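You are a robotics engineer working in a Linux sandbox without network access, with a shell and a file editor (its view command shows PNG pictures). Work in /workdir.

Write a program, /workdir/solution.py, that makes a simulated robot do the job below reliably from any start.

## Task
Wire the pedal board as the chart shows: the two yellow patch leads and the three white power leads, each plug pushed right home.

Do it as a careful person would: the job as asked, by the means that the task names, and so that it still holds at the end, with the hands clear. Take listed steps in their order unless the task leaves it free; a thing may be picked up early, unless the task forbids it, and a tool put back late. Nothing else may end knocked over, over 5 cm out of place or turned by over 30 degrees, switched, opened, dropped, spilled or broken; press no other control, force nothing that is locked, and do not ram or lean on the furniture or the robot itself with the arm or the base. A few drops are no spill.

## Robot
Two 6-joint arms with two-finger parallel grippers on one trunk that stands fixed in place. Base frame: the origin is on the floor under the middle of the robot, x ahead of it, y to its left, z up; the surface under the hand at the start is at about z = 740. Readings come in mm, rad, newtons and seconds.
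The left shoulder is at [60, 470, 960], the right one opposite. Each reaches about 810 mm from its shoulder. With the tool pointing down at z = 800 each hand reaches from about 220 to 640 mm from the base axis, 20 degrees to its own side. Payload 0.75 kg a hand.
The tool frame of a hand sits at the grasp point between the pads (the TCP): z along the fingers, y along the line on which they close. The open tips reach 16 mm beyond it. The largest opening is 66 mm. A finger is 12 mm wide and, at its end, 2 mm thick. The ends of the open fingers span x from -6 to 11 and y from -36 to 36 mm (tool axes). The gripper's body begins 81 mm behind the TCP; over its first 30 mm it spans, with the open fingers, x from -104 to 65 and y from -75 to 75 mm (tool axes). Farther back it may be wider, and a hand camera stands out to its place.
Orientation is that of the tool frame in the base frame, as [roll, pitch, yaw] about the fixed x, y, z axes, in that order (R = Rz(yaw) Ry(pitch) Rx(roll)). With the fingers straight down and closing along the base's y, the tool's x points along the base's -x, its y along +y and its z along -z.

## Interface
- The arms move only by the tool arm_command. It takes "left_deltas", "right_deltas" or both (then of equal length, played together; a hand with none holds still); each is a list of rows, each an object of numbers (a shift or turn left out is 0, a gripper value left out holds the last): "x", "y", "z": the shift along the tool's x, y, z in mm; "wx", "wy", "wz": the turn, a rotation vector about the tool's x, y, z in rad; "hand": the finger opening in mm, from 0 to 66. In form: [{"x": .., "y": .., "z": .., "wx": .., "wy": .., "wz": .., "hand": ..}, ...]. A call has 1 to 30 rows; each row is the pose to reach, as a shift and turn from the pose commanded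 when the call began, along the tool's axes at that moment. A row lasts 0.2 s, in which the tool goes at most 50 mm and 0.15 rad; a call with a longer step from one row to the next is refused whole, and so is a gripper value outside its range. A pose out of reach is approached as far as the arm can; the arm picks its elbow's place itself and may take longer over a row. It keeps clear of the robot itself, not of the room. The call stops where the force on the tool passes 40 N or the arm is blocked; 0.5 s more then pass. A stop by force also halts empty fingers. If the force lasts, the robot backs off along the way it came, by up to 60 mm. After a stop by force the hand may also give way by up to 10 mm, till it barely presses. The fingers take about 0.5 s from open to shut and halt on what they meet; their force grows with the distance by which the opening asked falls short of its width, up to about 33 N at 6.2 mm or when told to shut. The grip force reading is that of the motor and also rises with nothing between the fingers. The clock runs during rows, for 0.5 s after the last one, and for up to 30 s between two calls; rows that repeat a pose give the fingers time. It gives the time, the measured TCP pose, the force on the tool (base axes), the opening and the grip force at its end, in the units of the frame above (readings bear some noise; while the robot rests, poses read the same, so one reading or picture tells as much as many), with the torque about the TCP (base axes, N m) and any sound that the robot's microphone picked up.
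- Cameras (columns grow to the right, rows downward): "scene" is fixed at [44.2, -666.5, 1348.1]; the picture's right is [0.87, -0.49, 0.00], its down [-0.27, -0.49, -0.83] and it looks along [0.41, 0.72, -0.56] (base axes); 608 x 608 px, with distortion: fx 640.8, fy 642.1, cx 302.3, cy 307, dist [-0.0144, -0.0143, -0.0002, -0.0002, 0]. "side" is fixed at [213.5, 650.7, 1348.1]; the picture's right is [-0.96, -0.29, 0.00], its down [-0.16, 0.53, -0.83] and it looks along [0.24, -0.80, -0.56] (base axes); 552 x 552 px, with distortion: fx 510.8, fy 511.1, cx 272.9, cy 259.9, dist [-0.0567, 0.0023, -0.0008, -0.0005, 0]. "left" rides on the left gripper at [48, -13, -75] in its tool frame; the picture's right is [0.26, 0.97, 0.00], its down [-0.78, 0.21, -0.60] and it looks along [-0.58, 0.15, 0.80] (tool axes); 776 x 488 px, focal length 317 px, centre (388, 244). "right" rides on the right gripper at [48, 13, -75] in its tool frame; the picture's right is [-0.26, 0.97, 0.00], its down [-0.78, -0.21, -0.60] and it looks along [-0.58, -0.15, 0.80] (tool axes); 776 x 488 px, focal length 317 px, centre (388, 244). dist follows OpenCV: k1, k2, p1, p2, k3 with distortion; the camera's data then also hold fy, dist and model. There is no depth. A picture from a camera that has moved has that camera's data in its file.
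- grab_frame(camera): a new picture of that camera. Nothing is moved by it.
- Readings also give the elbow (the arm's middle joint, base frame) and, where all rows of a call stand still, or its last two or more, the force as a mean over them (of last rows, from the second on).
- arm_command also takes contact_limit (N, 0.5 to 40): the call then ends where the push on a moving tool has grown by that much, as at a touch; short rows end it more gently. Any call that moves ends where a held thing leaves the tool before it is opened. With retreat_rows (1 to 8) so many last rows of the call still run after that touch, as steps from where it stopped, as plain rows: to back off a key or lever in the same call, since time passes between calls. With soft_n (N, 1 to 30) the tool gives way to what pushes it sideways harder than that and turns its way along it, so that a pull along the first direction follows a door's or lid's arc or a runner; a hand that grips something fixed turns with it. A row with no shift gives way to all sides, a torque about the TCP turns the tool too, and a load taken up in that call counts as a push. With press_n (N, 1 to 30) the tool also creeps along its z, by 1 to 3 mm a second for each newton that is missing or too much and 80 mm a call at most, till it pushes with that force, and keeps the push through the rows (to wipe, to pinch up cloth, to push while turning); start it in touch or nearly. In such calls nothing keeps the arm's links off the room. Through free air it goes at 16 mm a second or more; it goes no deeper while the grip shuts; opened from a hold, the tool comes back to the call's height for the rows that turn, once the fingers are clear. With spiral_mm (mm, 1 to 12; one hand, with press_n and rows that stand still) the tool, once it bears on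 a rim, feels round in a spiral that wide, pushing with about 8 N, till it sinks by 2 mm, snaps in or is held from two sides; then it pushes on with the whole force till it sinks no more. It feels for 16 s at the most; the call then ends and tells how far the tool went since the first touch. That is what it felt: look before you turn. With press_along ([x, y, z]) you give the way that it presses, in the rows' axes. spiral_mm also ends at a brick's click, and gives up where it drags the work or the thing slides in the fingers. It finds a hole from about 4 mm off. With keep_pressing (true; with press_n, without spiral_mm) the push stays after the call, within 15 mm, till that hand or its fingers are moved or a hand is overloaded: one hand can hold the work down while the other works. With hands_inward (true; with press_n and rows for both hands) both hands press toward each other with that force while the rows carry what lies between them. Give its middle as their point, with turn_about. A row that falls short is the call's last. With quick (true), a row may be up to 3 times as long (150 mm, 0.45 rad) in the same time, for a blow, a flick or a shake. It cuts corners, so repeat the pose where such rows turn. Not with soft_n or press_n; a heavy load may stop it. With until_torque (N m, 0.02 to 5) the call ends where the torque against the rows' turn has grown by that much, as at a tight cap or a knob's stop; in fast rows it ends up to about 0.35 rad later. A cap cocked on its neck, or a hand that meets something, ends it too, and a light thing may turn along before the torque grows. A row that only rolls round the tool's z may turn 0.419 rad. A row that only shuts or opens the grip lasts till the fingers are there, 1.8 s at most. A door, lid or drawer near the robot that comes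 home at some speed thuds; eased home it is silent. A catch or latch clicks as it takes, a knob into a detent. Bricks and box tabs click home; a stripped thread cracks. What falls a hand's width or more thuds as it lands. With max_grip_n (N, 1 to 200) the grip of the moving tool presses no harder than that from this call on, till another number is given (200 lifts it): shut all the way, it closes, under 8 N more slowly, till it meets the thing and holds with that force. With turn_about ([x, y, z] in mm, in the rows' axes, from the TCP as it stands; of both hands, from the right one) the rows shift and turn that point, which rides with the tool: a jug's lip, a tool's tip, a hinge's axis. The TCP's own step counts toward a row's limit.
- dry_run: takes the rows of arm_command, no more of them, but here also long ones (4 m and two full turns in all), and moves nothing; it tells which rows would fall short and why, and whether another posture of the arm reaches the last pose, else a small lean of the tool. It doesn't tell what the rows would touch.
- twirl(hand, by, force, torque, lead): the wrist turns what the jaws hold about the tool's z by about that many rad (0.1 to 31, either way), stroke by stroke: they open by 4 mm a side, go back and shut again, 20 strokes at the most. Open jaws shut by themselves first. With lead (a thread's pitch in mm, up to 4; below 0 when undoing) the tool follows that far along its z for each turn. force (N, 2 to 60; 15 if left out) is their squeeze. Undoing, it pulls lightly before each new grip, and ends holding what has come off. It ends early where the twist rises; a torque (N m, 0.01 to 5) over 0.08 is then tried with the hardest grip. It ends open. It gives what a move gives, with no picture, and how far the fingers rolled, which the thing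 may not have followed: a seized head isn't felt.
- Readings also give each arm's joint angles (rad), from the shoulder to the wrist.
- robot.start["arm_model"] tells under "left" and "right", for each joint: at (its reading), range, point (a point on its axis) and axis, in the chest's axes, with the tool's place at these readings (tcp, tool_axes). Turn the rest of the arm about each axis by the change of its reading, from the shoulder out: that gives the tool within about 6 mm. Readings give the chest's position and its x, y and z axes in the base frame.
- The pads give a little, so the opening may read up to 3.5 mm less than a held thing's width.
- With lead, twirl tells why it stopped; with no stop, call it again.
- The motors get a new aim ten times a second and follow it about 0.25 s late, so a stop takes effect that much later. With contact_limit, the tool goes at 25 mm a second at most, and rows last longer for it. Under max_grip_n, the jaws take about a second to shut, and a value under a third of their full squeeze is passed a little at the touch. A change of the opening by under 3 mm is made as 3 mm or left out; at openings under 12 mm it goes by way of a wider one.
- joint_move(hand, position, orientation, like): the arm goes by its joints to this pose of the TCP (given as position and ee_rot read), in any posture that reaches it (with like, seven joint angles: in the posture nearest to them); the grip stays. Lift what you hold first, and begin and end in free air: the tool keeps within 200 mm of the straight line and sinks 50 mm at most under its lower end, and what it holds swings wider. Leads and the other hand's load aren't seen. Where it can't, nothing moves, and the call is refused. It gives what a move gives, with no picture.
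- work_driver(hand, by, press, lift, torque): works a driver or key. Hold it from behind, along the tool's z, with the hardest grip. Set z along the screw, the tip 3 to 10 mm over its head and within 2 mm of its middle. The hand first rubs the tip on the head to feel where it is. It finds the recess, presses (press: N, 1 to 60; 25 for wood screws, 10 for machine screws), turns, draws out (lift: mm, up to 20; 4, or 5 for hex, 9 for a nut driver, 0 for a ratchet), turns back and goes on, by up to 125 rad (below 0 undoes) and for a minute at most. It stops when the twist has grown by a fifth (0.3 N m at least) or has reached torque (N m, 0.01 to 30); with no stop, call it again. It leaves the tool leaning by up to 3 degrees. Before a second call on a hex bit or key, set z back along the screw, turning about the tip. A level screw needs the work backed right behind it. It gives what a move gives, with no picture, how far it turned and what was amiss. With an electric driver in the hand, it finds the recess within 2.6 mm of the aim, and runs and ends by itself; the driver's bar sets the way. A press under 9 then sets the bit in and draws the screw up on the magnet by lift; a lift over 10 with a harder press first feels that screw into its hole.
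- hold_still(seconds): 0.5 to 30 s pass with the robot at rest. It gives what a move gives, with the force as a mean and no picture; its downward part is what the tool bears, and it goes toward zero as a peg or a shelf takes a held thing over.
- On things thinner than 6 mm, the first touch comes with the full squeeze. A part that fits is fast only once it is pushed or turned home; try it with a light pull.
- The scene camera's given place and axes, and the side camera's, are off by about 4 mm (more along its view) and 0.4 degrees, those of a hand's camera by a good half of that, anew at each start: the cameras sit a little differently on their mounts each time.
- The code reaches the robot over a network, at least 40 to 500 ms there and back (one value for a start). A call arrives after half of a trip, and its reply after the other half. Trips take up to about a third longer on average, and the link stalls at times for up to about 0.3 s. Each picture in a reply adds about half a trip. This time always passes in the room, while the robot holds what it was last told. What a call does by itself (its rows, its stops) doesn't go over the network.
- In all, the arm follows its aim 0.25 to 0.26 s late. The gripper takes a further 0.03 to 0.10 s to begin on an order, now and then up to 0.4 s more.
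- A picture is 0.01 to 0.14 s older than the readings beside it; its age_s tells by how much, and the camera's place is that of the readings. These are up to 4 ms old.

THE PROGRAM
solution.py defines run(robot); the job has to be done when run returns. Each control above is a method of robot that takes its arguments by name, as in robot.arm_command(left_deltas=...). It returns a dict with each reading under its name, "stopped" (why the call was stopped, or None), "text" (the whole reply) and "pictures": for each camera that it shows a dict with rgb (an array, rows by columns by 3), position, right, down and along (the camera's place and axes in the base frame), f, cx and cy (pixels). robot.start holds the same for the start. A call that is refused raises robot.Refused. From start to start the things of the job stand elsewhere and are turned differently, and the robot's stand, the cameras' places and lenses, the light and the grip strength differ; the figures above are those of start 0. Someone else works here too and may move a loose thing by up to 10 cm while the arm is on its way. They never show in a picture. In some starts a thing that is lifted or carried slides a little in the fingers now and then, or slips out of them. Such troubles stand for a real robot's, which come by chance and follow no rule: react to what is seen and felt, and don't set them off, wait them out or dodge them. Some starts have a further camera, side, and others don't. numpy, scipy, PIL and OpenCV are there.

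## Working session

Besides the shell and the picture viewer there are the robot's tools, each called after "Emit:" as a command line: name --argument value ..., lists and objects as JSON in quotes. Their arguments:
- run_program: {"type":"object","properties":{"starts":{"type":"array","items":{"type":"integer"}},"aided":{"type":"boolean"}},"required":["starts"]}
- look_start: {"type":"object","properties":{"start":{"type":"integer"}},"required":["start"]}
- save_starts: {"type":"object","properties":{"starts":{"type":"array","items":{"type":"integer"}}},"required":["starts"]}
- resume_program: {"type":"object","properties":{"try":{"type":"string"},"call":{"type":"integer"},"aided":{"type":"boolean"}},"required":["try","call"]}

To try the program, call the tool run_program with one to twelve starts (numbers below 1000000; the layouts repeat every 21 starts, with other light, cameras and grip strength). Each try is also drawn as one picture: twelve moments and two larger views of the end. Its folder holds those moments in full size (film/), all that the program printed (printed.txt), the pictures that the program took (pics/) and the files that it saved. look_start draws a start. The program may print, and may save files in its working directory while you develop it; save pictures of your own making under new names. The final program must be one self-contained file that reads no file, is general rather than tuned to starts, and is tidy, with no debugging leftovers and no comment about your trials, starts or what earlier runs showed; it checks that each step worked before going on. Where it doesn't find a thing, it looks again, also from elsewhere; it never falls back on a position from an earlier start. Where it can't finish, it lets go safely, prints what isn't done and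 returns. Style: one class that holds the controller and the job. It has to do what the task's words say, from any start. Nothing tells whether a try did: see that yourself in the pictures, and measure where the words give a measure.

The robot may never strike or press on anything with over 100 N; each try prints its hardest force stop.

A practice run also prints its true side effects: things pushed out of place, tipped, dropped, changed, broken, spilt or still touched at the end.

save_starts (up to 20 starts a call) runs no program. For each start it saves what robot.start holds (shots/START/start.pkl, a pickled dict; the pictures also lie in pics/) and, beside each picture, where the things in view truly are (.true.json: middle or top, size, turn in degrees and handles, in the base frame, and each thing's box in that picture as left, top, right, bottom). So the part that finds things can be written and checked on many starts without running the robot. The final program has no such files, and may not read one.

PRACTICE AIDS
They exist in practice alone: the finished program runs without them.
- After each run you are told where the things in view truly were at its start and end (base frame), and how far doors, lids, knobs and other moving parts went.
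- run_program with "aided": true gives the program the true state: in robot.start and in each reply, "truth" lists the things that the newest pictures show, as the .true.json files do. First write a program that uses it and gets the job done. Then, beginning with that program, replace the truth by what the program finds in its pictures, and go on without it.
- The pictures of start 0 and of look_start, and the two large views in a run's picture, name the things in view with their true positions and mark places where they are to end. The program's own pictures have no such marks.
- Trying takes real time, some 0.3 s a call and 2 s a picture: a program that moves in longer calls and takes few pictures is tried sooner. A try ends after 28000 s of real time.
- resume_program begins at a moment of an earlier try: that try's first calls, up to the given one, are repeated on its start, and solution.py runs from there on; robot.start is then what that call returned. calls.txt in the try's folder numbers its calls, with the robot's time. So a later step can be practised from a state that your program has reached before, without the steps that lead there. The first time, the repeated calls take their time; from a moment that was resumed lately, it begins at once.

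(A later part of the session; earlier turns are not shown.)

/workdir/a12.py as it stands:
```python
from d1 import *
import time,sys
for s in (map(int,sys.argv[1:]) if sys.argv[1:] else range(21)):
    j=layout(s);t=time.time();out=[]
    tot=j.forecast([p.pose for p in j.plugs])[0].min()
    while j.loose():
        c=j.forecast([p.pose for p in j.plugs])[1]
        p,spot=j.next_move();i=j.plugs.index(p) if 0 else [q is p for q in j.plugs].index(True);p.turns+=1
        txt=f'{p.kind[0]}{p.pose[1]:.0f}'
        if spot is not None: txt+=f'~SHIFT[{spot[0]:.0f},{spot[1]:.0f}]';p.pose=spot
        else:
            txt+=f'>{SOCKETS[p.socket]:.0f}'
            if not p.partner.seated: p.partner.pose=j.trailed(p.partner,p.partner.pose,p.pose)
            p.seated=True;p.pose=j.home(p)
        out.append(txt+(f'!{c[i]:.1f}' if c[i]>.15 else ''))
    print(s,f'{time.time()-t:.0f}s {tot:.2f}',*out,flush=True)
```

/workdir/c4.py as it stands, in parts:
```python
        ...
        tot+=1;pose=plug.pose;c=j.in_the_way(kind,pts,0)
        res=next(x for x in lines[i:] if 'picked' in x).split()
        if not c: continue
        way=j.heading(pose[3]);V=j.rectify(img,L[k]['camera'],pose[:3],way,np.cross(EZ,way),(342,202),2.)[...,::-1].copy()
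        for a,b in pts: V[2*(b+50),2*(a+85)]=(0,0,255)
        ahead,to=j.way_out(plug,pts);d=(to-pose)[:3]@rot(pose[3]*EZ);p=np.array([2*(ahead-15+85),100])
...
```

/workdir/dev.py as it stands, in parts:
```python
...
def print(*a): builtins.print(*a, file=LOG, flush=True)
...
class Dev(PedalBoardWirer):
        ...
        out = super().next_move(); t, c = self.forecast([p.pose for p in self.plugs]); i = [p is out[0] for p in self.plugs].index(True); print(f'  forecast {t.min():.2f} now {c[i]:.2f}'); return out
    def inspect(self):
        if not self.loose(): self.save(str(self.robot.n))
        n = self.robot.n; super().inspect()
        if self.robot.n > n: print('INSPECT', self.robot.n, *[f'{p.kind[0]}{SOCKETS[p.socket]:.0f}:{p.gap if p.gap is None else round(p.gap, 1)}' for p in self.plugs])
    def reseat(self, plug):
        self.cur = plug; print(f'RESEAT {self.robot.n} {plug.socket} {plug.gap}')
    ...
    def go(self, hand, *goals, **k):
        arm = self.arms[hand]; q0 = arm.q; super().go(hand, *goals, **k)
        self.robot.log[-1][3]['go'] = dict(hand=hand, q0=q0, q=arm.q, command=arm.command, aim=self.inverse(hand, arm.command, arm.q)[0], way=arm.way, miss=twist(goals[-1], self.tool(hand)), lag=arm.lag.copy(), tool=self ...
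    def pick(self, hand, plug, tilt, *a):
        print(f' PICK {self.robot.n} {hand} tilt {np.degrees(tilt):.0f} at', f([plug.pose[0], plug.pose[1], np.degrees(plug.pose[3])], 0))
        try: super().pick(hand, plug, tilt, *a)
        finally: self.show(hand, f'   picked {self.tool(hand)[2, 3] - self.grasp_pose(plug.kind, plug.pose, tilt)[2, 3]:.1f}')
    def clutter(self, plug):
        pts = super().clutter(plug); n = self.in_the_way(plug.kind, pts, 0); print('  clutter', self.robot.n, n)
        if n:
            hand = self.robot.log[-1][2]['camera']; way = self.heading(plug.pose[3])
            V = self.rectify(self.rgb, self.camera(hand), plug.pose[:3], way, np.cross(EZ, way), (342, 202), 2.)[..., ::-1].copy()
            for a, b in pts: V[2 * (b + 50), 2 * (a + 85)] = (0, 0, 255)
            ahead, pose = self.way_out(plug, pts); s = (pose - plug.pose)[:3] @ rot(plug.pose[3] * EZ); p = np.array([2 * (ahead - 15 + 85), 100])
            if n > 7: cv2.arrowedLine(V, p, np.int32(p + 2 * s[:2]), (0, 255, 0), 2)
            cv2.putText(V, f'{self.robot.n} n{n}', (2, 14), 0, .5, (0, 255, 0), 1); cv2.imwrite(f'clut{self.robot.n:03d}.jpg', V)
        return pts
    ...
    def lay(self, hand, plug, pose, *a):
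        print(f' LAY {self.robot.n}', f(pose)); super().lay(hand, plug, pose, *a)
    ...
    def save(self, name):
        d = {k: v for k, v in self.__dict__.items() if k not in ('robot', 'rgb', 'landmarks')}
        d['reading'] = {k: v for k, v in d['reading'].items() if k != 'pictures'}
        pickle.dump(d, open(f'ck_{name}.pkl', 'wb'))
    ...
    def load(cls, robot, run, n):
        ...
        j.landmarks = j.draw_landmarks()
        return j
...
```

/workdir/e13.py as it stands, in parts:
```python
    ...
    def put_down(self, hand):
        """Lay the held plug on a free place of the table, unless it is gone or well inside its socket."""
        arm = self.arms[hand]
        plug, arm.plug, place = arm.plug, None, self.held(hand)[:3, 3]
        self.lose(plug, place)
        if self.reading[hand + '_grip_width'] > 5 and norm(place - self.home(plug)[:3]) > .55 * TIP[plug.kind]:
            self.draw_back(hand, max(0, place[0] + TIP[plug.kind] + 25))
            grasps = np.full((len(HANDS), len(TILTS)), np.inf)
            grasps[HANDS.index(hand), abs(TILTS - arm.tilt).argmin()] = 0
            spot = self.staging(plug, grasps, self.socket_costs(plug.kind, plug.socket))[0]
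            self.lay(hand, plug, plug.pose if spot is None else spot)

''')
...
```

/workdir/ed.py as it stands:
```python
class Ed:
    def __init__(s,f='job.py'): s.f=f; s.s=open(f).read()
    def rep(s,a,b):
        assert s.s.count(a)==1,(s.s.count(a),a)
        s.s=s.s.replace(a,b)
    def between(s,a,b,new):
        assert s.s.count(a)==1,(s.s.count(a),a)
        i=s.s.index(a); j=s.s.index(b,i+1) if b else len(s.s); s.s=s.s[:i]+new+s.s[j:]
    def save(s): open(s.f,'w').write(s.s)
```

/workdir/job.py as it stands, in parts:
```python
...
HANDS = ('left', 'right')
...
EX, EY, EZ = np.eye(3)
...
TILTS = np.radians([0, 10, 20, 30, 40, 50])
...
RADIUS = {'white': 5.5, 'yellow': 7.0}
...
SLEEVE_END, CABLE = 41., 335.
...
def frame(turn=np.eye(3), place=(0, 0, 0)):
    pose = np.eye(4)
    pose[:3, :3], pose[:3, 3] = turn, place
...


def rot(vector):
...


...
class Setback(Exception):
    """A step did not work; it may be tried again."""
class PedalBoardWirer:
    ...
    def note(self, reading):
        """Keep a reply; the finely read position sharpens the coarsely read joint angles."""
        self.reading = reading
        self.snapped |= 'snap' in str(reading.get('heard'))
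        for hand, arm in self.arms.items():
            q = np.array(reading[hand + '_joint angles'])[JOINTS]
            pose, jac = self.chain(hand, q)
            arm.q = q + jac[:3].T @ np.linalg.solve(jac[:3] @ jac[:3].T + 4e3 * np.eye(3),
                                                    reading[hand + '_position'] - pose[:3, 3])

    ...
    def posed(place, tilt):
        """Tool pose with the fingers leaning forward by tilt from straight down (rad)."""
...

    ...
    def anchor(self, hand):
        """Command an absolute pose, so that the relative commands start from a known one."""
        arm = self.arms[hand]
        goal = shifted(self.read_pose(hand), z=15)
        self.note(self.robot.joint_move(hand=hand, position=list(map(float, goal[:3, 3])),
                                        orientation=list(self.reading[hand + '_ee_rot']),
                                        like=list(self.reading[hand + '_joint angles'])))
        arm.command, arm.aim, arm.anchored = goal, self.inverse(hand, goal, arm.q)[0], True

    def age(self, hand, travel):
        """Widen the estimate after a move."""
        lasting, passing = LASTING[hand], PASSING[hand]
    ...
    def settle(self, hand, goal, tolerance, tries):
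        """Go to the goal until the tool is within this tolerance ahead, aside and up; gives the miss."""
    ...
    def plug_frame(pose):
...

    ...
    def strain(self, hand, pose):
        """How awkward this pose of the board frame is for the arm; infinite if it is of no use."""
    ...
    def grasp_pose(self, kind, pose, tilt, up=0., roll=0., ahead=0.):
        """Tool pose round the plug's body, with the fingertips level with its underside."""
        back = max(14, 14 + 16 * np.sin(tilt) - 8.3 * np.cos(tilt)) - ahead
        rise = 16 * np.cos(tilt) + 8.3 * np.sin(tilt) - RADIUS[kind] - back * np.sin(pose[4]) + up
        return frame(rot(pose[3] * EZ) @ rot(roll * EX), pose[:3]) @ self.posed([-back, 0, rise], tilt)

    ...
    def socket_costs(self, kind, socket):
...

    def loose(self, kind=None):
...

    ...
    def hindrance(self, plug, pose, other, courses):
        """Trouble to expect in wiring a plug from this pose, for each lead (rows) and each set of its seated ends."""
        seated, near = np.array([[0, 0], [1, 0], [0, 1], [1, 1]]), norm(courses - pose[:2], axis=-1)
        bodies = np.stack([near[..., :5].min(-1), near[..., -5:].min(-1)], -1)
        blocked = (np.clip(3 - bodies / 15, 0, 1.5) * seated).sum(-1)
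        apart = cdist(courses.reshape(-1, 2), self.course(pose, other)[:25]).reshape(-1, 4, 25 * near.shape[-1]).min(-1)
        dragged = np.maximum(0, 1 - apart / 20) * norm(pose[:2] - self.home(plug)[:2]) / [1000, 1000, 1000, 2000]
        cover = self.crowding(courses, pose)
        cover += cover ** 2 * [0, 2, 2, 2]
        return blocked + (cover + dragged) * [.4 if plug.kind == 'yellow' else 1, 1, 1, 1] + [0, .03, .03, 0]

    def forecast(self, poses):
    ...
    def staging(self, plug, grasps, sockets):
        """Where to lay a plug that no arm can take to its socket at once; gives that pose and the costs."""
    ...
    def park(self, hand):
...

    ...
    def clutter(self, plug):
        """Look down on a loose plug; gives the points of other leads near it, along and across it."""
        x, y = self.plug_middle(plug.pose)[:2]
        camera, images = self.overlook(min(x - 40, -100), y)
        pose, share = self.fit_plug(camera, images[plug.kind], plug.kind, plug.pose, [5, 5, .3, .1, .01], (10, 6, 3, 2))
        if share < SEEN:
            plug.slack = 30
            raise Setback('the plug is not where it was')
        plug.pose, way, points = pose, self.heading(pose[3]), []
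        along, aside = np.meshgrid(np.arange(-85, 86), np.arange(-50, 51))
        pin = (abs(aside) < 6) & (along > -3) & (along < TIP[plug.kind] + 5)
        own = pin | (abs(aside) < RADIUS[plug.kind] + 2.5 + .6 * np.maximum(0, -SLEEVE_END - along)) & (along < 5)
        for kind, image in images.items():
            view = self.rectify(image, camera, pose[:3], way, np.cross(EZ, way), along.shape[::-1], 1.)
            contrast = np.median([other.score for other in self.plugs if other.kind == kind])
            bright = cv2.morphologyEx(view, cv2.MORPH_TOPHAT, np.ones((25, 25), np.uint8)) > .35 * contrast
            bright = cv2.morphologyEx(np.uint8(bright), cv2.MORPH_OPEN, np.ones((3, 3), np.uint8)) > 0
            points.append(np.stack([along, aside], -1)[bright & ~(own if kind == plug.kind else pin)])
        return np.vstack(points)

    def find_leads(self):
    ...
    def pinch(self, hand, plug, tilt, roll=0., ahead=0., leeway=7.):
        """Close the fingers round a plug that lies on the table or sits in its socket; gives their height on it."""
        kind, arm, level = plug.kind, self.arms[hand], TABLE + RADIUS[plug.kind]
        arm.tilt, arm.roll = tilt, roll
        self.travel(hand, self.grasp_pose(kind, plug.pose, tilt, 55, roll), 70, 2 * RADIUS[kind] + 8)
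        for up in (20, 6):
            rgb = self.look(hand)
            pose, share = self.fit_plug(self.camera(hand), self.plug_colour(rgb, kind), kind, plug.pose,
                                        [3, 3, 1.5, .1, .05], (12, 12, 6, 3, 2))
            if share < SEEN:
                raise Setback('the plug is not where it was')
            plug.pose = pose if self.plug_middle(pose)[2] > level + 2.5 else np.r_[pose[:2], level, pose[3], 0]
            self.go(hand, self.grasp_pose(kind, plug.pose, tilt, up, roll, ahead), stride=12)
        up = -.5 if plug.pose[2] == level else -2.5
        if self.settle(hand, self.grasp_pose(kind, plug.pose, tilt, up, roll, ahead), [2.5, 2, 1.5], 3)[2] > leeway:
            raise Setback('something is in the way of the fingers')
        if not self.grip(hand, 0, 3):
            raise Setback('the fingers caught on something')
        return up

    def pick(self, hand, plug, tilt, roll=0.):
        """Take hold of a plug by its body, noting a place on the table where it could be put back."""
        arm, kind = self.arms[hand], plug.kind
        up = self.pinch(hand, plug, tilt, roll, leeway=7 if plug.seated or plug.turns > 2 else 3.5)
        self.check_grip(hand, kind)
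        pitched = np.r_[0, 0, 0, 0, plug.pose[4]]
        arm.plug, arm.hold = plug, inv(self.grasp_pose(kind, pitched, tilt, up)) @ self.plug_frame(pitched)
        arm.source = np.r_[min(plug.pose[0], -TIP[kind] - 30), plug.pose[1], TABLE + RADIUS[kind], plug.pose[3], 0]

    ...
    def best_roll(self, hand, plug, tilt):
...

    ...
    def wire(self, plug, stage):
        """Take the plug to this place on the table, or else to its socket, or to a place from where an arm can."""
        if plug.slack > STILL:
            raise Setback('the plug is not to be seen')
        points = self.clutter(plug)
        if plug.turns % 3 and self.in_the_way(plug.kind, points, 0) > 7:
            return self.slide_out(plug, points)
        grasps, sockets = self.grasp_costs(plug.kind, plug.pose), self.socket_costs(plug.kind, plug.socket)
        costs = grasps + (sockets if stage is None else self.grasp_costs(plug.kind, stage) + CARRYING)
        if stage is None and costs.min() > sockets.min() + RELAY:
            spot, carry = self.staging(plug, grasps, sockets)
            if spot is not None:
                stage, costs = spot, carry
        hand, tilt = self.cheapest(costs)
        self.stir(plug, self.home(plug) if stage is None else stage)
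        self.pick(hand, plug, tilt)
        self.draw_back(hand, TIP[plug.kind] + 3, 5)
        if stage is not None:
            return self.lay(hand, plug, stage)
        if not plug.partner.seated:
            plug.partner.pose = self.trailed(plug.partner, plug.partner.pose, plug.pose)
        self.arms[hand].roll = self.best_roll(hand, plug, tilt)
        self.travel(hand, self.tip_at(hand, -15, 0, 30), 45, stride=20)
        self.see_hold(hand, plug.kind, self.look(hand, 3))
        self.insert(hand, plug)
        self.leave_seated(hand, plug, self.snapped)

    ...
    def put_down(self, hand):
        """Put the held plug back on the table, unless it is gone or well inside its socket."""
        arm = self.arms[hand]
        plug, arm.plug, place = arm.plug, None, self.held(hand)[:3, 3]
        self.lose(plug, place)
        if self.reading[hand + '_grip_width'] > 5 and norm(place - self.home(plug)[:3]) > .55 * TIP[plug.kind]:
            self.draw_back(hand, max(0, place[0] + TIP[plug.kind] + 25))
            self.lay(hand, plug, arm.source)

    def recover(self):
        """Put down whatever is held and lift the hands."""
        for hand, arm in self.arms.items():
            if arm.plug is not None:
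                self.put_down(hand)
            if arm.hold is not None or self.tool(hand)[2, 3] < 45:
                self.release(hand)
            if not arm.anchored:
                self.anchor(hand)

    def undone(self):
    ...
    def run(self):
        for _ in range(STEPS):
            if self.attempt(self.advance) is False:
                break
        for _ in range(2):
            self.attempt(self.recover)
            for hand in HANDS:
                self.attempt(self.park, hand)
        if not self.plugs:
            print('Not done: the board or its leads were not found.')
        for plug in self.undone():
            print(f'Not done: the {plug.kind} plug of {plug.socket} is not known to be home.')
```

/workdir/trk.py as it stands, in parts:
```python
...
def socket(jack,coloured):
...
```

View /workdir/tmp/m.png

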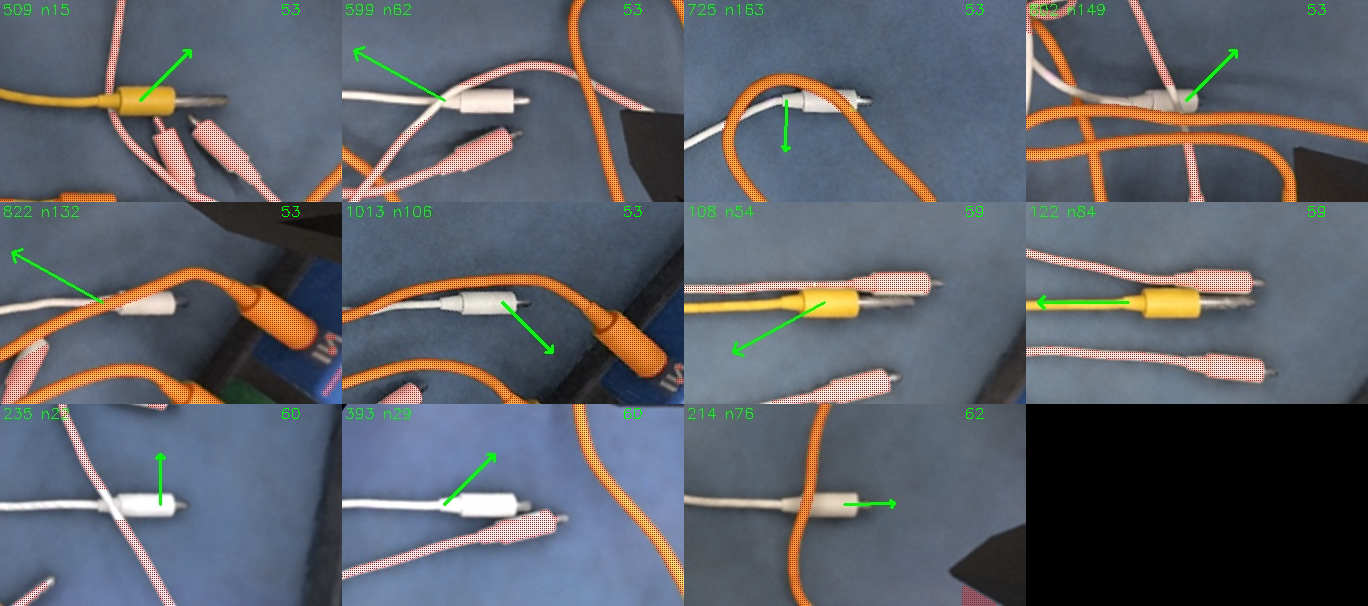

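Emit:
save_starts --starts '[51,63,64,65,66,67,68,69,70,71,72,73,74,75,76,77,78,79,80,81]'

```text
shots/51: start.pkl, pics/000_scene.true.json, pics/000_right.true.json, pics/000_left.true.json, pics/000_side.true.json
shots/63: start.pkl, pics/000_scene.true.json, pics/000_right.true.json, pics/000_left.true.json, pics/000_side.true.json
shots/64: start.pkl, pics/000_scene.true.json, pics/000_right.true.json, pics/000_left.true.json, pics/000_side.true.json
shots/65: start.pkl, pics/000_scene.true.json, pics/000_right.true.json, pics/000_left.true.json, pics/000_side.true.json
shots/66: start.pkl, pics/000_scene.true.json, pics/000_right.true.json, pics/000_left.true.json, pics/000_side.true.json
shots/67: start.pkl, pics/000_scene.true.json, pics/000_right.true.json, pics/000_left.true.json, pics/000_side.true.json
shots/68: start.pkl, pics/000_scene.true.json, pics/000_right.true.json, pics/000_left.true.json, pics/000_side.true.json
shots/69: start.pkl, pics/000_scene.true.json, pics/000_right.true.json, pics/000_left.true.json, pics/000_side.true.json
shots/70: start.pkl, pics/000_scene.true.json, pics/000_right.true.json, pics/000_left.true.json, pics/000_side.true.json
shots/71: start.pkl, pics/000_scene.true.json, pics/000_right.true.json, pics/000_left.true.json, pics/000_side.true.json
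shots/72: start.pkl, pics/000_scene.true.json, pics/000_right.true.json, pics/000_left.true.json, pics/000_side.true.json
shots/73: start.pkl, pics/000_scene.true.json, pics/000_right.true.json, pics/000_left.true.json, pics/000_side.true.json
shots/74: start.pkl, pics/000_scene.true.json, pics/000_right.true.json, pics/000_left.true.json, pics/000_side.true.json
shots/75: start.pkl, pics/000_scene.true.json, pics/000_right.true.json, pics/000_left.true.json, pics/000_side.true.json
shots/76: start.pkl, pics/000_scene.true.json, pics/000_right.true.json, pics/000_left.true.json, pics/000_side.true.json
shots/77: start.pkl, pics/000_scene.true.json, pics/000_right.true.json, pics/000_left.true.json, pics/000_side.true.json
shots/78: start.pkl, pics/000_scene.true.json, pics/000_right.true.json, pics/000_left.true.json, pics/000_side.true.json
shots/79: start.pkl, pics/000_scene.true.json, pics/000_right.true.json, pics/000_left.true.json, pics/000_side.true.json
shots/80: start.pkl, pics/000_scene.true.json, pics/000_right.true.json, pics/000_left.true.json, pics/000_side.true.json
shots/81: start.pkl, pics/000_scene.true.json, pics/000_right.true.json, pics/000_left.true.json, pics/000_side.true.json
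```

```bash
cd /workdir && python3 - <<'EOF'
import pickle,glob,numpy as np
np.set_printoptions(linewidth=200,suppress=True,precision=2)
for s in sorted(int(d.split('/')[1]) for d in glob.glob('shots/*/start.pkl')):
    S=pickle.load(open(f'shots/{s}/start.pkl','rb'))
    print(s,s%21,np.round(S['left_position']).astype(int),np.round(S['right_position']).astype(int),S['left_joint angles'][3],S['right_joint angles'][3],np.round(S['left_ee_rot'],1),np.round(S['right_ee_rot'],1),round(S['chest position'][2]),S['left_grip_width'],len(S['pictures']))
EOF
grep -h 'heard' runs/02[0-9]_start*/log.txt | sed 's/! TEXT [0-9]* //' | sort | uniq -c
```

```text
0 0 [ 328  130 1047] [ 326 -135 1050] 1.26 1.278 [ 3.1 -0.   3.1] [-3.1 -0.  -3.1] 960 66.0 4
1 1 [335 111 979] [ 349 -229 1029] 1.368 1.588 [ 3.1 -0.   3.1] [-3.1 -0.  -3.1] 960 66.0 4
2 2 [ 263  120 1077] [ 310 -169 1059] 1.297 1.429 [ 3.1 -0.   3.1] [-3.1 -0.  -3.1] 960 66.0 4
3 3 [ 341   90 1001] [ 349 -229 1047] 1.18 1.532 [ 3.1 -0.   3.1] [-3.1 -0.  -3.1] 960 66.0 4
4 4 [ 385  364 1082] [352 -18 977] 1.555 0.745 [ 3.1 -0.   3.1] [-3.1 -0.  -3.1] 960 65.9 4
5 5 [ 307  175 1078] [ 285  -40 1042] 1.389 0.941 [ 3.1 -0.   3.1] [-3.1 -0.  -3.1] 960 66.0 4
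6 6 [340  94 978] [ 308 -174 1059] 1.274 1.449 [ 3.1 -0.   3.1] [-3.1 -0.  -3.1] 960 66.0 4
7 7 [ 358  275 1061] [ 285  -45 1052] 1.571 0.935 [ 3.1 -0.  -3.1] [-3.1 -0.  -3.1] 960 66.0 4
8 8 [389 150 978] [ 320 -148 1053] 1.333 1.342 [ 3.1 -0.   3.1] [-3.1 -0.  -3.1] 960 66.1 4
9 9 [ 378  381 1037] [288  11 977] 1.745 0.805 [ 3.1 -0.   3.1] [-3.1 -0.  -3.1] 960 66.0 4
10 10 [ 362  303 1049] [ 353  -13 1004] 1.651 0.501 [ 3.1 -0.   3.1] [-3.1 -0.  -3.1] 960 66.0 4
11 11 [ 417  342 1007] [350 -36 977] 1.637 0.906 [ 3.1 -0.   3.1] [-3.1 -0.  -3.1] 960 66.1 4
12 12 [ 339   98 1011] [ 314 -162 1047] 1.199 1.433 [ 3.1 -0.   3.1] [-3.1 -0.  -3.1] 960 65.9 4
13 13 [ 440  379 1015] [347 -57 977] 1.566 1.054 [ 3.1 -0.   3.1] [-3.1 -0.  -3.1] 960 66.1 4
14 14 [ 373  264 1047] [ 351  -34 1024] 1.541 0.651 [ 3.1 -0.   3.1] [-3.1 -0.  -3.1] 960 66.0 4
15 15 [343  79 978] [ 314 -162 1051] 1.19 1.422 [ 3.1 -0.   3.1] [-3.1 -0.  -3.1] 960 65.9 4
16 16 [ 427  404 1027] [351 -27 977] 1.609 0.831 [ 3.1 -0.   3.1] [-3.1 -0.  -3.1] 960 66.0 4
17 17 [ 323  143 1049] [ 302 -183 1077] 1.325 1.435 [ 3.1 -0.   3.1] [-3.1 -0.  -3.1] 960 65.9 4
18 18 [ 411  427 1018] [ 350  -36 1024] 1.712 0.689 [ 3.1 -0.  -3.1] [-3.1 -0.  -3.1] 960 66.0 4
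19 19 [ 304  180 1074] [ 377 -175  979] 1.429 1.466 [ 3.1 -0.   3.1] [-3.1 -0.  -3.1] 960 66.0 4
20 20 [341  87 978] [ 261 -125 1075] 1.239 1.33 [ 3.1 -0.   3.1] [-3.1 -0.  -3.1] 960 66.0 4
21 0 [ 338  100 1021] [ 303 -182 1074] 1.185 1.438 [ 3.1 -0.   3.1] [-3.1 -0.  -3.1] 960 66.1 4
22 1 [ 276   85 1066] [ 355 -219 1013] 1.136 1.59 [ 3.1 -0.   3.1] [-3.1 -0.  -3.1] 960 65.9 4
23 2 [ 262  122 1069] [ 363 -207 1017] 1.337 1.517 [ 3.1 -0.   3.1] [-3.1 -0.  -3.1] 960 66.0 4
24 3 [342  87 978] [ 378 -175 1002] 1.236 1.396 [ 3.1 -0.   3.1] [-3.1 -0.  -3.1] 960 66.1 4
25 4 [ 433  398 1077] [351 -25 977] 1.414 0.806 [ 3.1 -0.   3.1] [-3.1 -0.  -3.1] 960 66.0 4
51 9 [ 354  373 1002] [ 288   12 1036] 1.915 0.384 [ 3.1 -0.   3.1] [-3.1 -0.  -3.1] 960 66.0 4
63 0 [ 272   97 1062] [ 315 -159 1030] 1.229 1.47 [ 3.1 -0.   3.1] [-3.1 -0.  -3.1] 960 66.1 4
64 1 [ 268  109 1078] [ 310 -170 1088] 1.23 1.323 [ 3.1 -0.   3.1] [-3.1 -0.  -3.1] 960 65.9 4
65 2 [ 328  132 1046] [ 308 -174 1106] 1.276 1.278 [ 3.1 -0.   3.1] [-3.1 -0.  -3.1] 960 66.0 4
66 3 [ 336  108 1002] [ 379 -173  979] 1.281 1.454 [ 3.1 -0.   3.1] [-3.1 -0.  -3.1] 960 66.0 4
67 4 [ 332  327 1011] [352  10 976] 1.902 0.276 [ 3.1 -0.   3.1] [-3.1 -0.  -3.1] 960 66.0 4
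68 5 [ 450  325 1007] [ 348  -53 1010] 1.477 0.904 [ 3.1 -0.   3.1] [-3.1 -0.  -3.1] 960 65.9 4
69 6 [344  77 978] [ 356 -217 1045] 1.175 1.482 [ 3.1 -0.   3.1] [-3.1 -0.  -3.1] 960 66.0 4
70 7 [ 372  278 1066] [ 287  -31 1044] 1.508 0.86 [ 3.1 -0.  -3.1] [-3.1 -0.  -3.1] 960 66.0 4
71 8 [337 105 978] [ 308 -174 1067] 1.337 1.424 [ 3.1 -0.   3.1] [-3.1 -0.  -3.1] 960 65.9 4
72 9 [ 388  324 1001] [ 288   -7 1039] 1.733 0.661 [ 3.1 -0.   3.1] [-3.1 -0.  -3.1] 960 66.0 4
73 10 [ 362  394 1063] [352 -19 976] 1.73 0.749 [ 3.1 -0.   3.1] [-3.1 -0.  -3.1] 960 65.9 4
74 11 [ 363  335 1016] [352 -19 977] 1.801 0.756 [ 3.1 -0.  -3.1] [-3.1 -0.  -3.1] 960 65.9 4
75 12 [ 339   98 1006] [ 377 -177  979] 1.213 1.475 [ 3.1 -0.   3.1] [-3.1 -0.  -3.1] 960 65.9 4
76 13 [ 452  384 1034] [ 351  -28 1011] 1.461 0.658 [ 3.1 -0.   3.1] [-3.1 -0.  -3.1] 960 66.0 4
77 14 [ 388  345 1098] [ 352  -32 1014] 1.461 0.688 [ 3.1 -0.   3.1] [-3.1 -0.  -3.1] 960 66.1 4
78 15 [ 334  112 1024] [ 312 -166 1104] 1.237 1.234 [ 3.1 -0.   3.1] [-3.1 -0.  -3.1] 960 65.9 4
79 16 [ 421  302 1021] [ 283  -55 1060] 1.511 0.976 [ 3.1 -0.   3.1] [-3.1 -0.  -3.1] 960 66.0 4
80 17 [390 146 978] [ 363 -206 1045] 1.307 1.422 [ 3.1 -0.   3.1] [-3.1 -0.  -3.1] 960 66.0 4
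81 18 [ 372  330 1038] [ 286  -36 1052] 1.698 0.859 [ 3.1 -0.   3.1] [-3.1 -0.  -3.1] 960 66.0 4
      3 heard: pop
```

```bash
cd /workdir && cat > e4.py <<'EOF'
from ed import Ed
e=Ed()
e.rep('''        self.snapped |= 'snap' in str(reading.get('heard'))
''','''        self.snapped |= 'snap' in str(reading.get('heard'))
        if 'pop' in str(reading.get('heard')):
            self.doubt_seats()
''')
e.between("        self.note(self.robot.joint_move(","        arm.command, arm.aim, arm.anchored = goal",'''        try:
            self.note(self.robot.joint_move(hand=hand, position=list(map(float, goal[:3, 3])),
                                            orientation=list(self.reading[hand + '_ee_rot']),
                                            like=list(self.reading[hand + '_joint angles'])))
        except self.robot.Refused:
            return self.park(hand)
''')
e.rep('''        """Command an absolute pose, so that the relative commands start from a known one."""''','''        """Command an absolute pose, so that the relative commands start from a known one; else withdraw the arm."""''')
e.rep('''            if not arm.anchored:
                self.anchor(hand)
''','''            for _ in range(2):
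                if not arm.anchored:
                    self.anchor(hand)
''')
e.rep('''    def inspect(self):''','''    def doubt_seats(self):
        for plug in self.plugs:
            plug.gap = None

    def inspect(self):''')
e.rep('''        if not self.loose():
            for plug in seated:
                plug.gap = None
''','''        if not self.loose():
            self.doubt_seats()
''')
e.rep(''' - back * np.sin(pose[4]) + up
        return frame(rot(pose[3] * EZ) @ rot(roll * EX), pose[:3]) @ self.posed([-back, 0, rise], tilt)''',''' + up
        return self.plug_frame(pose) @ frame(rot(roll * EX)) @ self.posed([-back, 0, rise], tilt)''')
e.between("            self.go(hand, self.grasp_pose(kind, plug.pose, tilt, up, roll, ahead), stride=12)","            raise Setback('something is in the way",'''            strains = [min(50, self.strain(hand, self.grasp_pose(kind, plug.pose, other, 0, roll))) for other in TILTS]
            arm.tilt = TILTS[np.argmin(strains + 20 * abs(TILTS - tilt))]
            self.go(hand, self.grasp_pose(kind, plug.pose, arm.tilt, up, roll, ahead), stride=12)
        up = -.5 if plug.pose[2] == level else -2.5
        if self.settle(hand, self.grasp_pose(kind, plug.pose, arm.tilt, up, roll, ahead), [2.5, 2, 1.5], 3)[2] > leeway:
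''')
e.between("        pitched = np.r_[0, 0, 0, 0, plug.pose[4]]","        arm.source =",'''        arm.plug, arm.hold = plug, inv(self.grasp_pose(kind, np.zeros(5), arm.tilt, up))
''')
e.rep("self.arms[hand].roll = self.best_roll(hand, plug, tilt)","self.arms[hand].roll = self.best_roll(hand, plug, self.arms[hand].tilt)")
e.rep('''        """Put the held plug back on the table, unless it is gone or well inside its socket."""''','''        """Put the held plug back, or every other time on a free place, unless it is gone or well inside its socket."""''')
e.rep('''            self.lay(hand, plug, arm.source)
''','''            grasps = np.full((len(HANDS), len(TILTS)), np.inf)
            grasps[HANDS.index(hand), TILTS == arm.tilt] = 0
            spot = None if plug.turns % 2 else self.staging(plug, grasps, self.socket_costs(plug.kind, plug.socket))[0]
            self.lay(hand, plug, arm.source if spot is None else spot)
''')
e.between("        own = pin | (abs(aside)","        for kind, image in images.items():\n            view",'''        width = np.interp(along, [-85, -SLEEVE_END, -32, -29], [31, 5, 6, RADIUS[plug.kind] + 2.5])
        own = pin | (abs(aside) < width) & (along < 5)
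''')
e.rep('''        return np.vstack(points)
''','''        return self.bridged(np.vstack(points))

    @staticmethod
    def bridged(points):
        """These points near a plug, and the piece of lead across the plug that joins those on its two sides."""
        left, right = points[points[:, 1] > 0], points[points[:, 1] < 0]
        apart = cdist(left, right)
        if not apart.size or apart.min() > 34:
            return points
        first, last = np.unravel_index(apart.argmin(), apart.shape)
        return np.r_[points, np.linspace(left[first], right[last], int(4 * apart.min()))]
''')
e.rep('''        cover += cover ** 2 * [0, 2, 2, 2]
        return blocked + (cover + dragged) * [.4 if plug.kind == 'yellow' else 1, 1, 1, 1] + [0, .03, .03, 0]
''','''        cover += cover ** 2 * [0, 1, 1, 1]
        taut = .5 * (norm(courses[..., 0, :] - courses[..., -1, :], axis=-1) / CABLE) ** 4 * [0, 0, 0, 1]
        return blocked + (cover + dragged) * [.4 if plug.kind == 'yellow' else 1, 1, 1, 1] + taut + [0, .03, .03, 0]
''')
e.save()
d=Ed('dev.py')
d.rep("for a, b in pts: V","for a, b in np.int32(pts): V")
d.rep("self.grasp_pose(plug.kind, plug.pose, tilt)[2, 3]:.1f}')","self.grasp_pose(plug.kind, plug.pose, self.arms[hand].tilt)[2, 3]:.1f} pitch {np.degrees(plug.pose[4]):.0f} tilt {np.degrees(self.arms[hand].tilt):.0f}')")
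d.save()
EOF
python3 e4.py && sed -i 's/for a,b in pts:/for a,b in np.int32(pts):/' c4.py && sed -i "s/res=next(x for x in lines\[i:\] if 'picked' in x).split()/res=next((x for x in lines[i:] if 'picked' in x),'a b c').split()/" c4.py && python3 c4.py 23:13 23:17 23:11 23:27 23:39 23:30 23:37 23:31 23:40 23:24 23:25 23:26 22:13 22:6 22:11; timeout 400 python3 a12.py 0 1 6 7 9 11 13 16 17 18 19 20
```

```text
lost 23 11 29 4
lost 23 25 14 4
lost 22 11 29 4
12 104
0 30s 0.71 y-125>-155 y-68>-105 w5>-65 w58>25 y96>-25 w189>105 w242>195 y148>155!0.2 w-208>65 w-247>-195!0.2
1 33s 1.03 y-120>-155 y-56>-105 w-34>-65 w24>25 y60>-25 y108>155 w164>105!0.4 w222>195 w-214>65 w-250>-195!0.2
6 38s 2.08 w134~SHIFT[-73,204] y-112>-155 y-57>-105 w-30>-65 w28>25 y83>-25 y138>155!0.4 w204>195 w87>105 w-187>65 w-215>-195!0.3
7 31s 1.35 w186~SHIFT[-79,256] w138~SHIFT[-74,208] y-151>-155 y-81>-105 w-48>-65 w31>25 y43>-25 y109>155 w208>105 w260>195 w-216>65 w-244>-195!0.2
9 23s 2.47 y14~SHIFT[-119,-26] w-40>25 w-91>-65 y-161>-105 y-219>-155 w164>105 w215>195 y62>155 y-29>-25!0.2 w-280>65 w-313>-195!0.2
11 28s 2.34 w-208~SHIFT[-105,-278] w-159~SHIFT[-102,-229] y-58>-105 y-192>-155 y138>155 w50>25 w-56>-65 y76>-25 w189>105 w242>195 w-229>65 w-267>-195!0.2
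13 26s 1.23 w-177~SHIFT[-147,-177] y-128>-155 y-62>-105 w-20>-65 w38>25 y97>-25 y148>155 w243>105 w292>195 w-177>65!0.2 w-214>-195!0.3
16 30s 2.02 y21~SHIFT[-116,-19] w-24>25 w-76>-65 y-113>-105 y-187>-155 y-19>-25 y88>155 w193>105 w246>195 w-220>65 w-255>-195!0.2
17 21s 1.18 w-39>25 w-91>-65 y73>-25 y128>155 w221>105 w274>195 y-129>-105!0.3 w-168>65!0.3 y-201>-155 w-207>-195!0.2
18 23s 2.42 w-214~SHIFT[-109,-284] w-170~SHIFT[-133,-240] y-59>-155 y-0>-105!0.3 w-43>-65 w27>25 y75>-25 w108>105 y124>155!0.3 w245>195 w-240>65 w-272>-195!0.2
19 32s 1.66 y37~SHIFT[-109,-33] y-106>-105 y-167>-155 w1>25 w-50>-65 y-33>-25 w162>105 w220>195 y86>155!0.2 w-204>65 w-243>-195!0.2
20 32s 3.22 w-215~SHIFT[-53,-285] w-167~SHIFT[-94,-237] y-75>-105 y-182>-155 w-26>-65 y124>155 y63>-25 w39>25 w187>105 w241>195 w-237>65 w-273>-195!0.2
```

View /workdir/tmp/m.png

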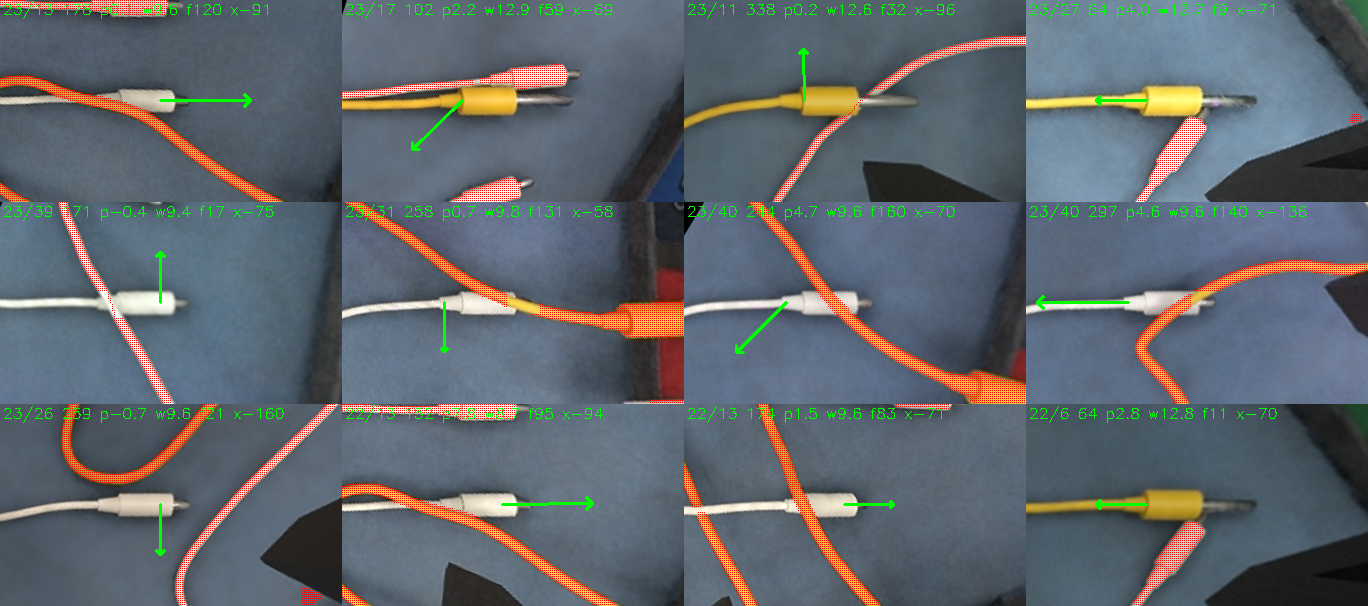

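```bash
cd /workdir && grep -n 'WIRE' runs/024_start43/log.txt | head -3; sed -n '/^WIRE .* DELAY IN/,/^WIRE .*CHORUS/p' runs/024_start43/log.txt | cut -c1-140 | head -34; grep -o 'y-155:[-0-9.]*' runs/024_start43/log.txt | tr '\n' ' '; echo; grep -B24 -A8 'SETBACK' runs/024_start48/log.txt | cut -c1-140; grep -o 'y155:[-0-9.]*' runs/024_start60/log.txt | tr '\n' ' '
```

```text
27:WIRE 14 DELAY IN -155.0 real 81
61:WIRE 49 CHORUS OUT -105.0 real 175
93:WIRE 82 CHORUS 18 V -65.0 real 267
WIRE 14 DELAY IN -155.0 real 81
    look 16 right m=19 tcp [-152.3 -112.6 136.8] corr [-0.1 -0.3 -0.3] [-0 1 -0] board [-22.5 -66.5 2.8] 83.6
     fit yellow [-100.0 -114.0 -39.1] [351.8 -0.0] 1.0
  clutter 16 0
 PICK 16 right tilt 30 at [-100 -114 352]
    look 18 right m=5 tcp [-112.7 -111.9 27.9] corr [2.1 -0.4 0.4] [-3 -1 -8] board [-23.2 -67.1 3.7] 82.7
     fit yellow [-99.4 -113.7 -39.8] [351.7 0.3] 1.0
    look 20 right m=3 tcp [-113.9 -110.3 -7.6] corr [-0.0 0.2 -0.2] [-0 -1 0] board [-23.0 -66.9 3.9] 83.6
     fit yellow [-99.3 -113.7 -39.9] [351.5 0.6] 1.0
   picked -0.5 23 [-112.8 -109.0 -28.5]  F [-2.7 -3.1 1.3] w 12.5 33.8
    look 26 right m=6 tcp [-59.4 -155.5 40.5] corr [-0.1 0.3 0.6] [1 -0 2] board [-23.3 -67.2 3.6] 83.4
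     fit yellow [14.3 -0.1 -9.0] [-0.0 1.7] 0.84
    look 28 right m=2 tcp [-53.1 -154.9 9.3] corr [0.1 0.1 0.2] [0 -0 0] board [-23.4 -67.3 3.6] 83.3
     fit yellow [13.7 0.0 -8.8] [0.1 1.4] 0.82
      at   31 [0.6 -1.1 -0.5] [0.2 -0.1] F [-3.6 -2.7 1.8] w 12.5 33.1
      F  4 32 [2.3 -1.5 0.4] [0.0 0.3] F [-2.4 1.4 0.0] w 12.5 33.4
      F  7 33 [3.0 -0.9 0.3] [0.4 0.0] F [-6.0 0.2 0.2] w 12.5 32.8
      F 10 34 [6.9 -0.6 1.0] [0.6 0.2] F [-5.5 0.4 -1.0] w 12.5 33.1
      F 10 35 [11.0 -0.6 1.3] [0.2 0.1] F [-10.0 -1.7 1.0] w 12.5 33.5
      F 10 36 [12.8 -0.7 0.8] [0.1 -0.0] F [-11.6 -1.6 1.7] w 12.5 33.1
      F 13 37 [15.6 -0.3 0.5] [0.1 0.1] F [-9.5 0.9 -1.7] w 12.5 33.2
      F 13 38 [18.4 -0.4 0.5] [-0.0 0.2] F [-15.1 -1.8 0.8] w 12.5 33.2
      F 13 39 [19.2 -0.6 0.2] [-0.2 0.1] F [-16.4 -2.0 1.7] w 12.5 33.1
      F 16 40 [19.7 -0.3 0.1] [-0.0 -0.1] F [-19.1 -0.6 0.9] w 12.5 32.7
      F 19 41 [20.9 -0.2 -0.1] [-0.1 0.1] F [-19.7 0.1 0.5] w 12.5 33.3
      F 22 42 [21.5 -0.3 0.1] [-0.1 -0.0] F [-21.5 1.3 1.0] w 12.5 33.2
      F 25 43 [25.5 -0.5 0.0] [-0.2 0.2] F [-18.1 2.9 -3.7] w 12.5 33.0
      F 25 44 [29.4 -0.4 0.2] [0.0 0.4] F [-18.6 2.7 -3.9] w 12.5 33.0
      F  0 SNAP 45 [30.0 -0.4 0.1] [0.1 0.1] F [-7.5 -3.2 3.2] w 12.5 33.1
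 PUSH True snap True n 14 max 25 roll 0 q [0.66 0.62 1.67 -0.54 0.51 0.99] 45 [30.0 -0.4 0.1] [0.1 0.1] F [-7.5 -3.2 3.2] w 12.5 33.1
    look 49 right m=16 tcp [-140.9 -61.4 140.2] corr [-0.3 -0.1 -0.6] [-1 1 -2] board [-23.1 -67.1 3.9] 84.0
     seen w[-66 -27 -1]0.98/206 y[-86 69 334]1.00/196 y[-87 -53 41]1.00/194 y[-64 112 333]1.00/187 w[-95 -255 344]0.95/177 w[-14 -406 349]0.
  loose y[-87 -53 41]>-105 y[-64 112 333]>155 y[-86 69 334]>-25 w[-82 -209 344]>65 w[-95 -255 344]>-195 w[-64 19 -2]>25 w[-66 -27 -1]>-65 w[
  forecast 0.71 now 0.13
y-155:0.9 y-155:0.9 y-155:0.9 y-155:0.9 y-155:0.9 y-155:1.2 y-155:1.2 y-155:1.5 y-155:1.2 y-155:1.2 y-155:1.2 y-155:1.2 
    look 162 left m=24 tcp [-199.7 76.7 139.5] corr [0.0 0.2 -0.1] [1 0 -0] board [-1.0 -88.6 3.8] -13.2
     fit yellow [-147.3 75.6 -39.0] [-0.7 -0.0] 1.0
  clutter 162 0
 PICK 162 right tilt 40 at [-147 76 -1]
    look 165 right m=3 tcp [-166.2 75.6 28.0] corr [0.1 -0.5 -0.4] [-0 1 -2] board [-1.1 -88.6 3.7] -13.3
     fit yellow [-147.0 75.7 -39.7] [-0.9 0.1] 0.95
    look 167 right m=4 tcp [-165.3 76.4 -8.4] corr [0.3 -0.2 -0.2] [-1 -0 0] board [-1.1 -88.6 3.7] -13.3
     fit yellow [-146.8 75.8 -39.8] [-0.8 -0.1] 1.0
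   picked -0.0 170 [-165.7 78.0 -28.4]  F [-1.5 -2.1 3.0] w 12.3 33.1
    look 173 right m=9 tcp [-62.1 -24.4 41.5] corr [-0.3 0.3 0.3] [1 -0 -0] board [-1.1 -88.7 3.8] -13.3
     fit yellow [17.6 0.0 -10.5] [-0.4 1.0] 0.7
    look 175 right m=6 tcp [-57.4 -25.0 9.6] corr [0.3 0.2 0.4] [-0 -1 1] board [-1.1 -88.7 4.0] -13.4
     fit yellow [18.5 -0.1 -10.6] [-0.3 1.7] 0.73
      at   178 [0.4 -0.6 -0.9] [-0.2 -0.3] F [-2.7 -4.7 1.4] w 12.3 33.0
      F  4 179 [3.2 -1.1 0.7] [-0.2 0.0] F [-4.5 -1.8 0.7] w 12.3 33.4
      F  7 180 [8.4 -0.7 2.2] [0.2 0.3] F [-5.8 1.9 -0.7] w 12.3 33.4
      F 10 181 [10.8 -1.3 1.2] [-0.2 0.0] F [-16.8 -5.9 4.2] w 12.3 33.2
      F 10 182 [10.9 -1.1 0.8] [-0.2 -0.1] F [-19.3 -8.1 6.1] w 12.3 33.1
      F 13 183 [11.1 -0.7 0.4] [-0.1 -0.3] F [-22.8 -7.2 6.0] w 12.3 32.6
      F 16 184 [11.0 -0.6 0.3] [-0.1 -0.3] F [-22.5 -5.0 5.4] w 12.3 33.0
      F  0 185 [11.0 -0.9 0.4] [-0.2 -0.2] F [-5.0 -4.5 5.3] w 12.3 33.2
 PUSH True snap False n 7 max 16 roll 0 q [0.92 0.80 1.38 -0.87 0.74 1.43] 185 [11.0 -0.9 0.4] [-0.2 -0.2] F [-5.0 -4.5 5.3] w 12.3 33.2
    look 186 right m=4 tcp [-37.4 -25.5 12.2] corr [-0.3 0.2 0.4] [1 -1 -2] board [-0.8 -88.6 4.1] -11.1
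     fit yellow [17.0 0.0 -15.0] [0.1 10.9] 0.77
! SETBACK 186 ['wire', 'insert', 'make_fast', 'make_fast', 'see_hold']
Setback: the plug sits badly in the fingers
 LAY 187 [-146.8 75.8 -39.0 -0.0 0.0]
    look 194 left m=10 tcp [-99.6 203.8 140.3] corr [-0.2 -0.4 0.3] [-1 -0 2] board [-0.7 -88.5 4.1] -11.7
     seen w[-34 205 -2]0.98/199 w[-54 89 338]0.95/182 | gaps y-105:-0.7 y-155:-0.0 w25:-0.1 w-65:-0.0
    look 196 left m=20 tcp [-179.0 117.0 139.9] corr [-0.2 0.2 -0.0] [-0 0 0] board [-0.7 -88.6 4.1] -11.5
     seen w[-34 205 -1]1.00/188 y[-147 83 10]1.00/175 y[-158 126 13]1.00/168 w[-54 89 338]0.98/170 w[-157 401 271]0.68/61 | gaps y-105:-0.7 
  loose y[-158 126 13]>155 y[-147 83 10]>-25 w[-34 205 -2]>195 w[-54 89 338]>105 w[-48 -196 347]>65 w[-95 -231 345]>-195
  forecast 0.90 now 0.00
y155:1.0 y155:1.2 y155:1.3 y155:1.5 y155:1.5 y155:0.4 y155:0.4 
```

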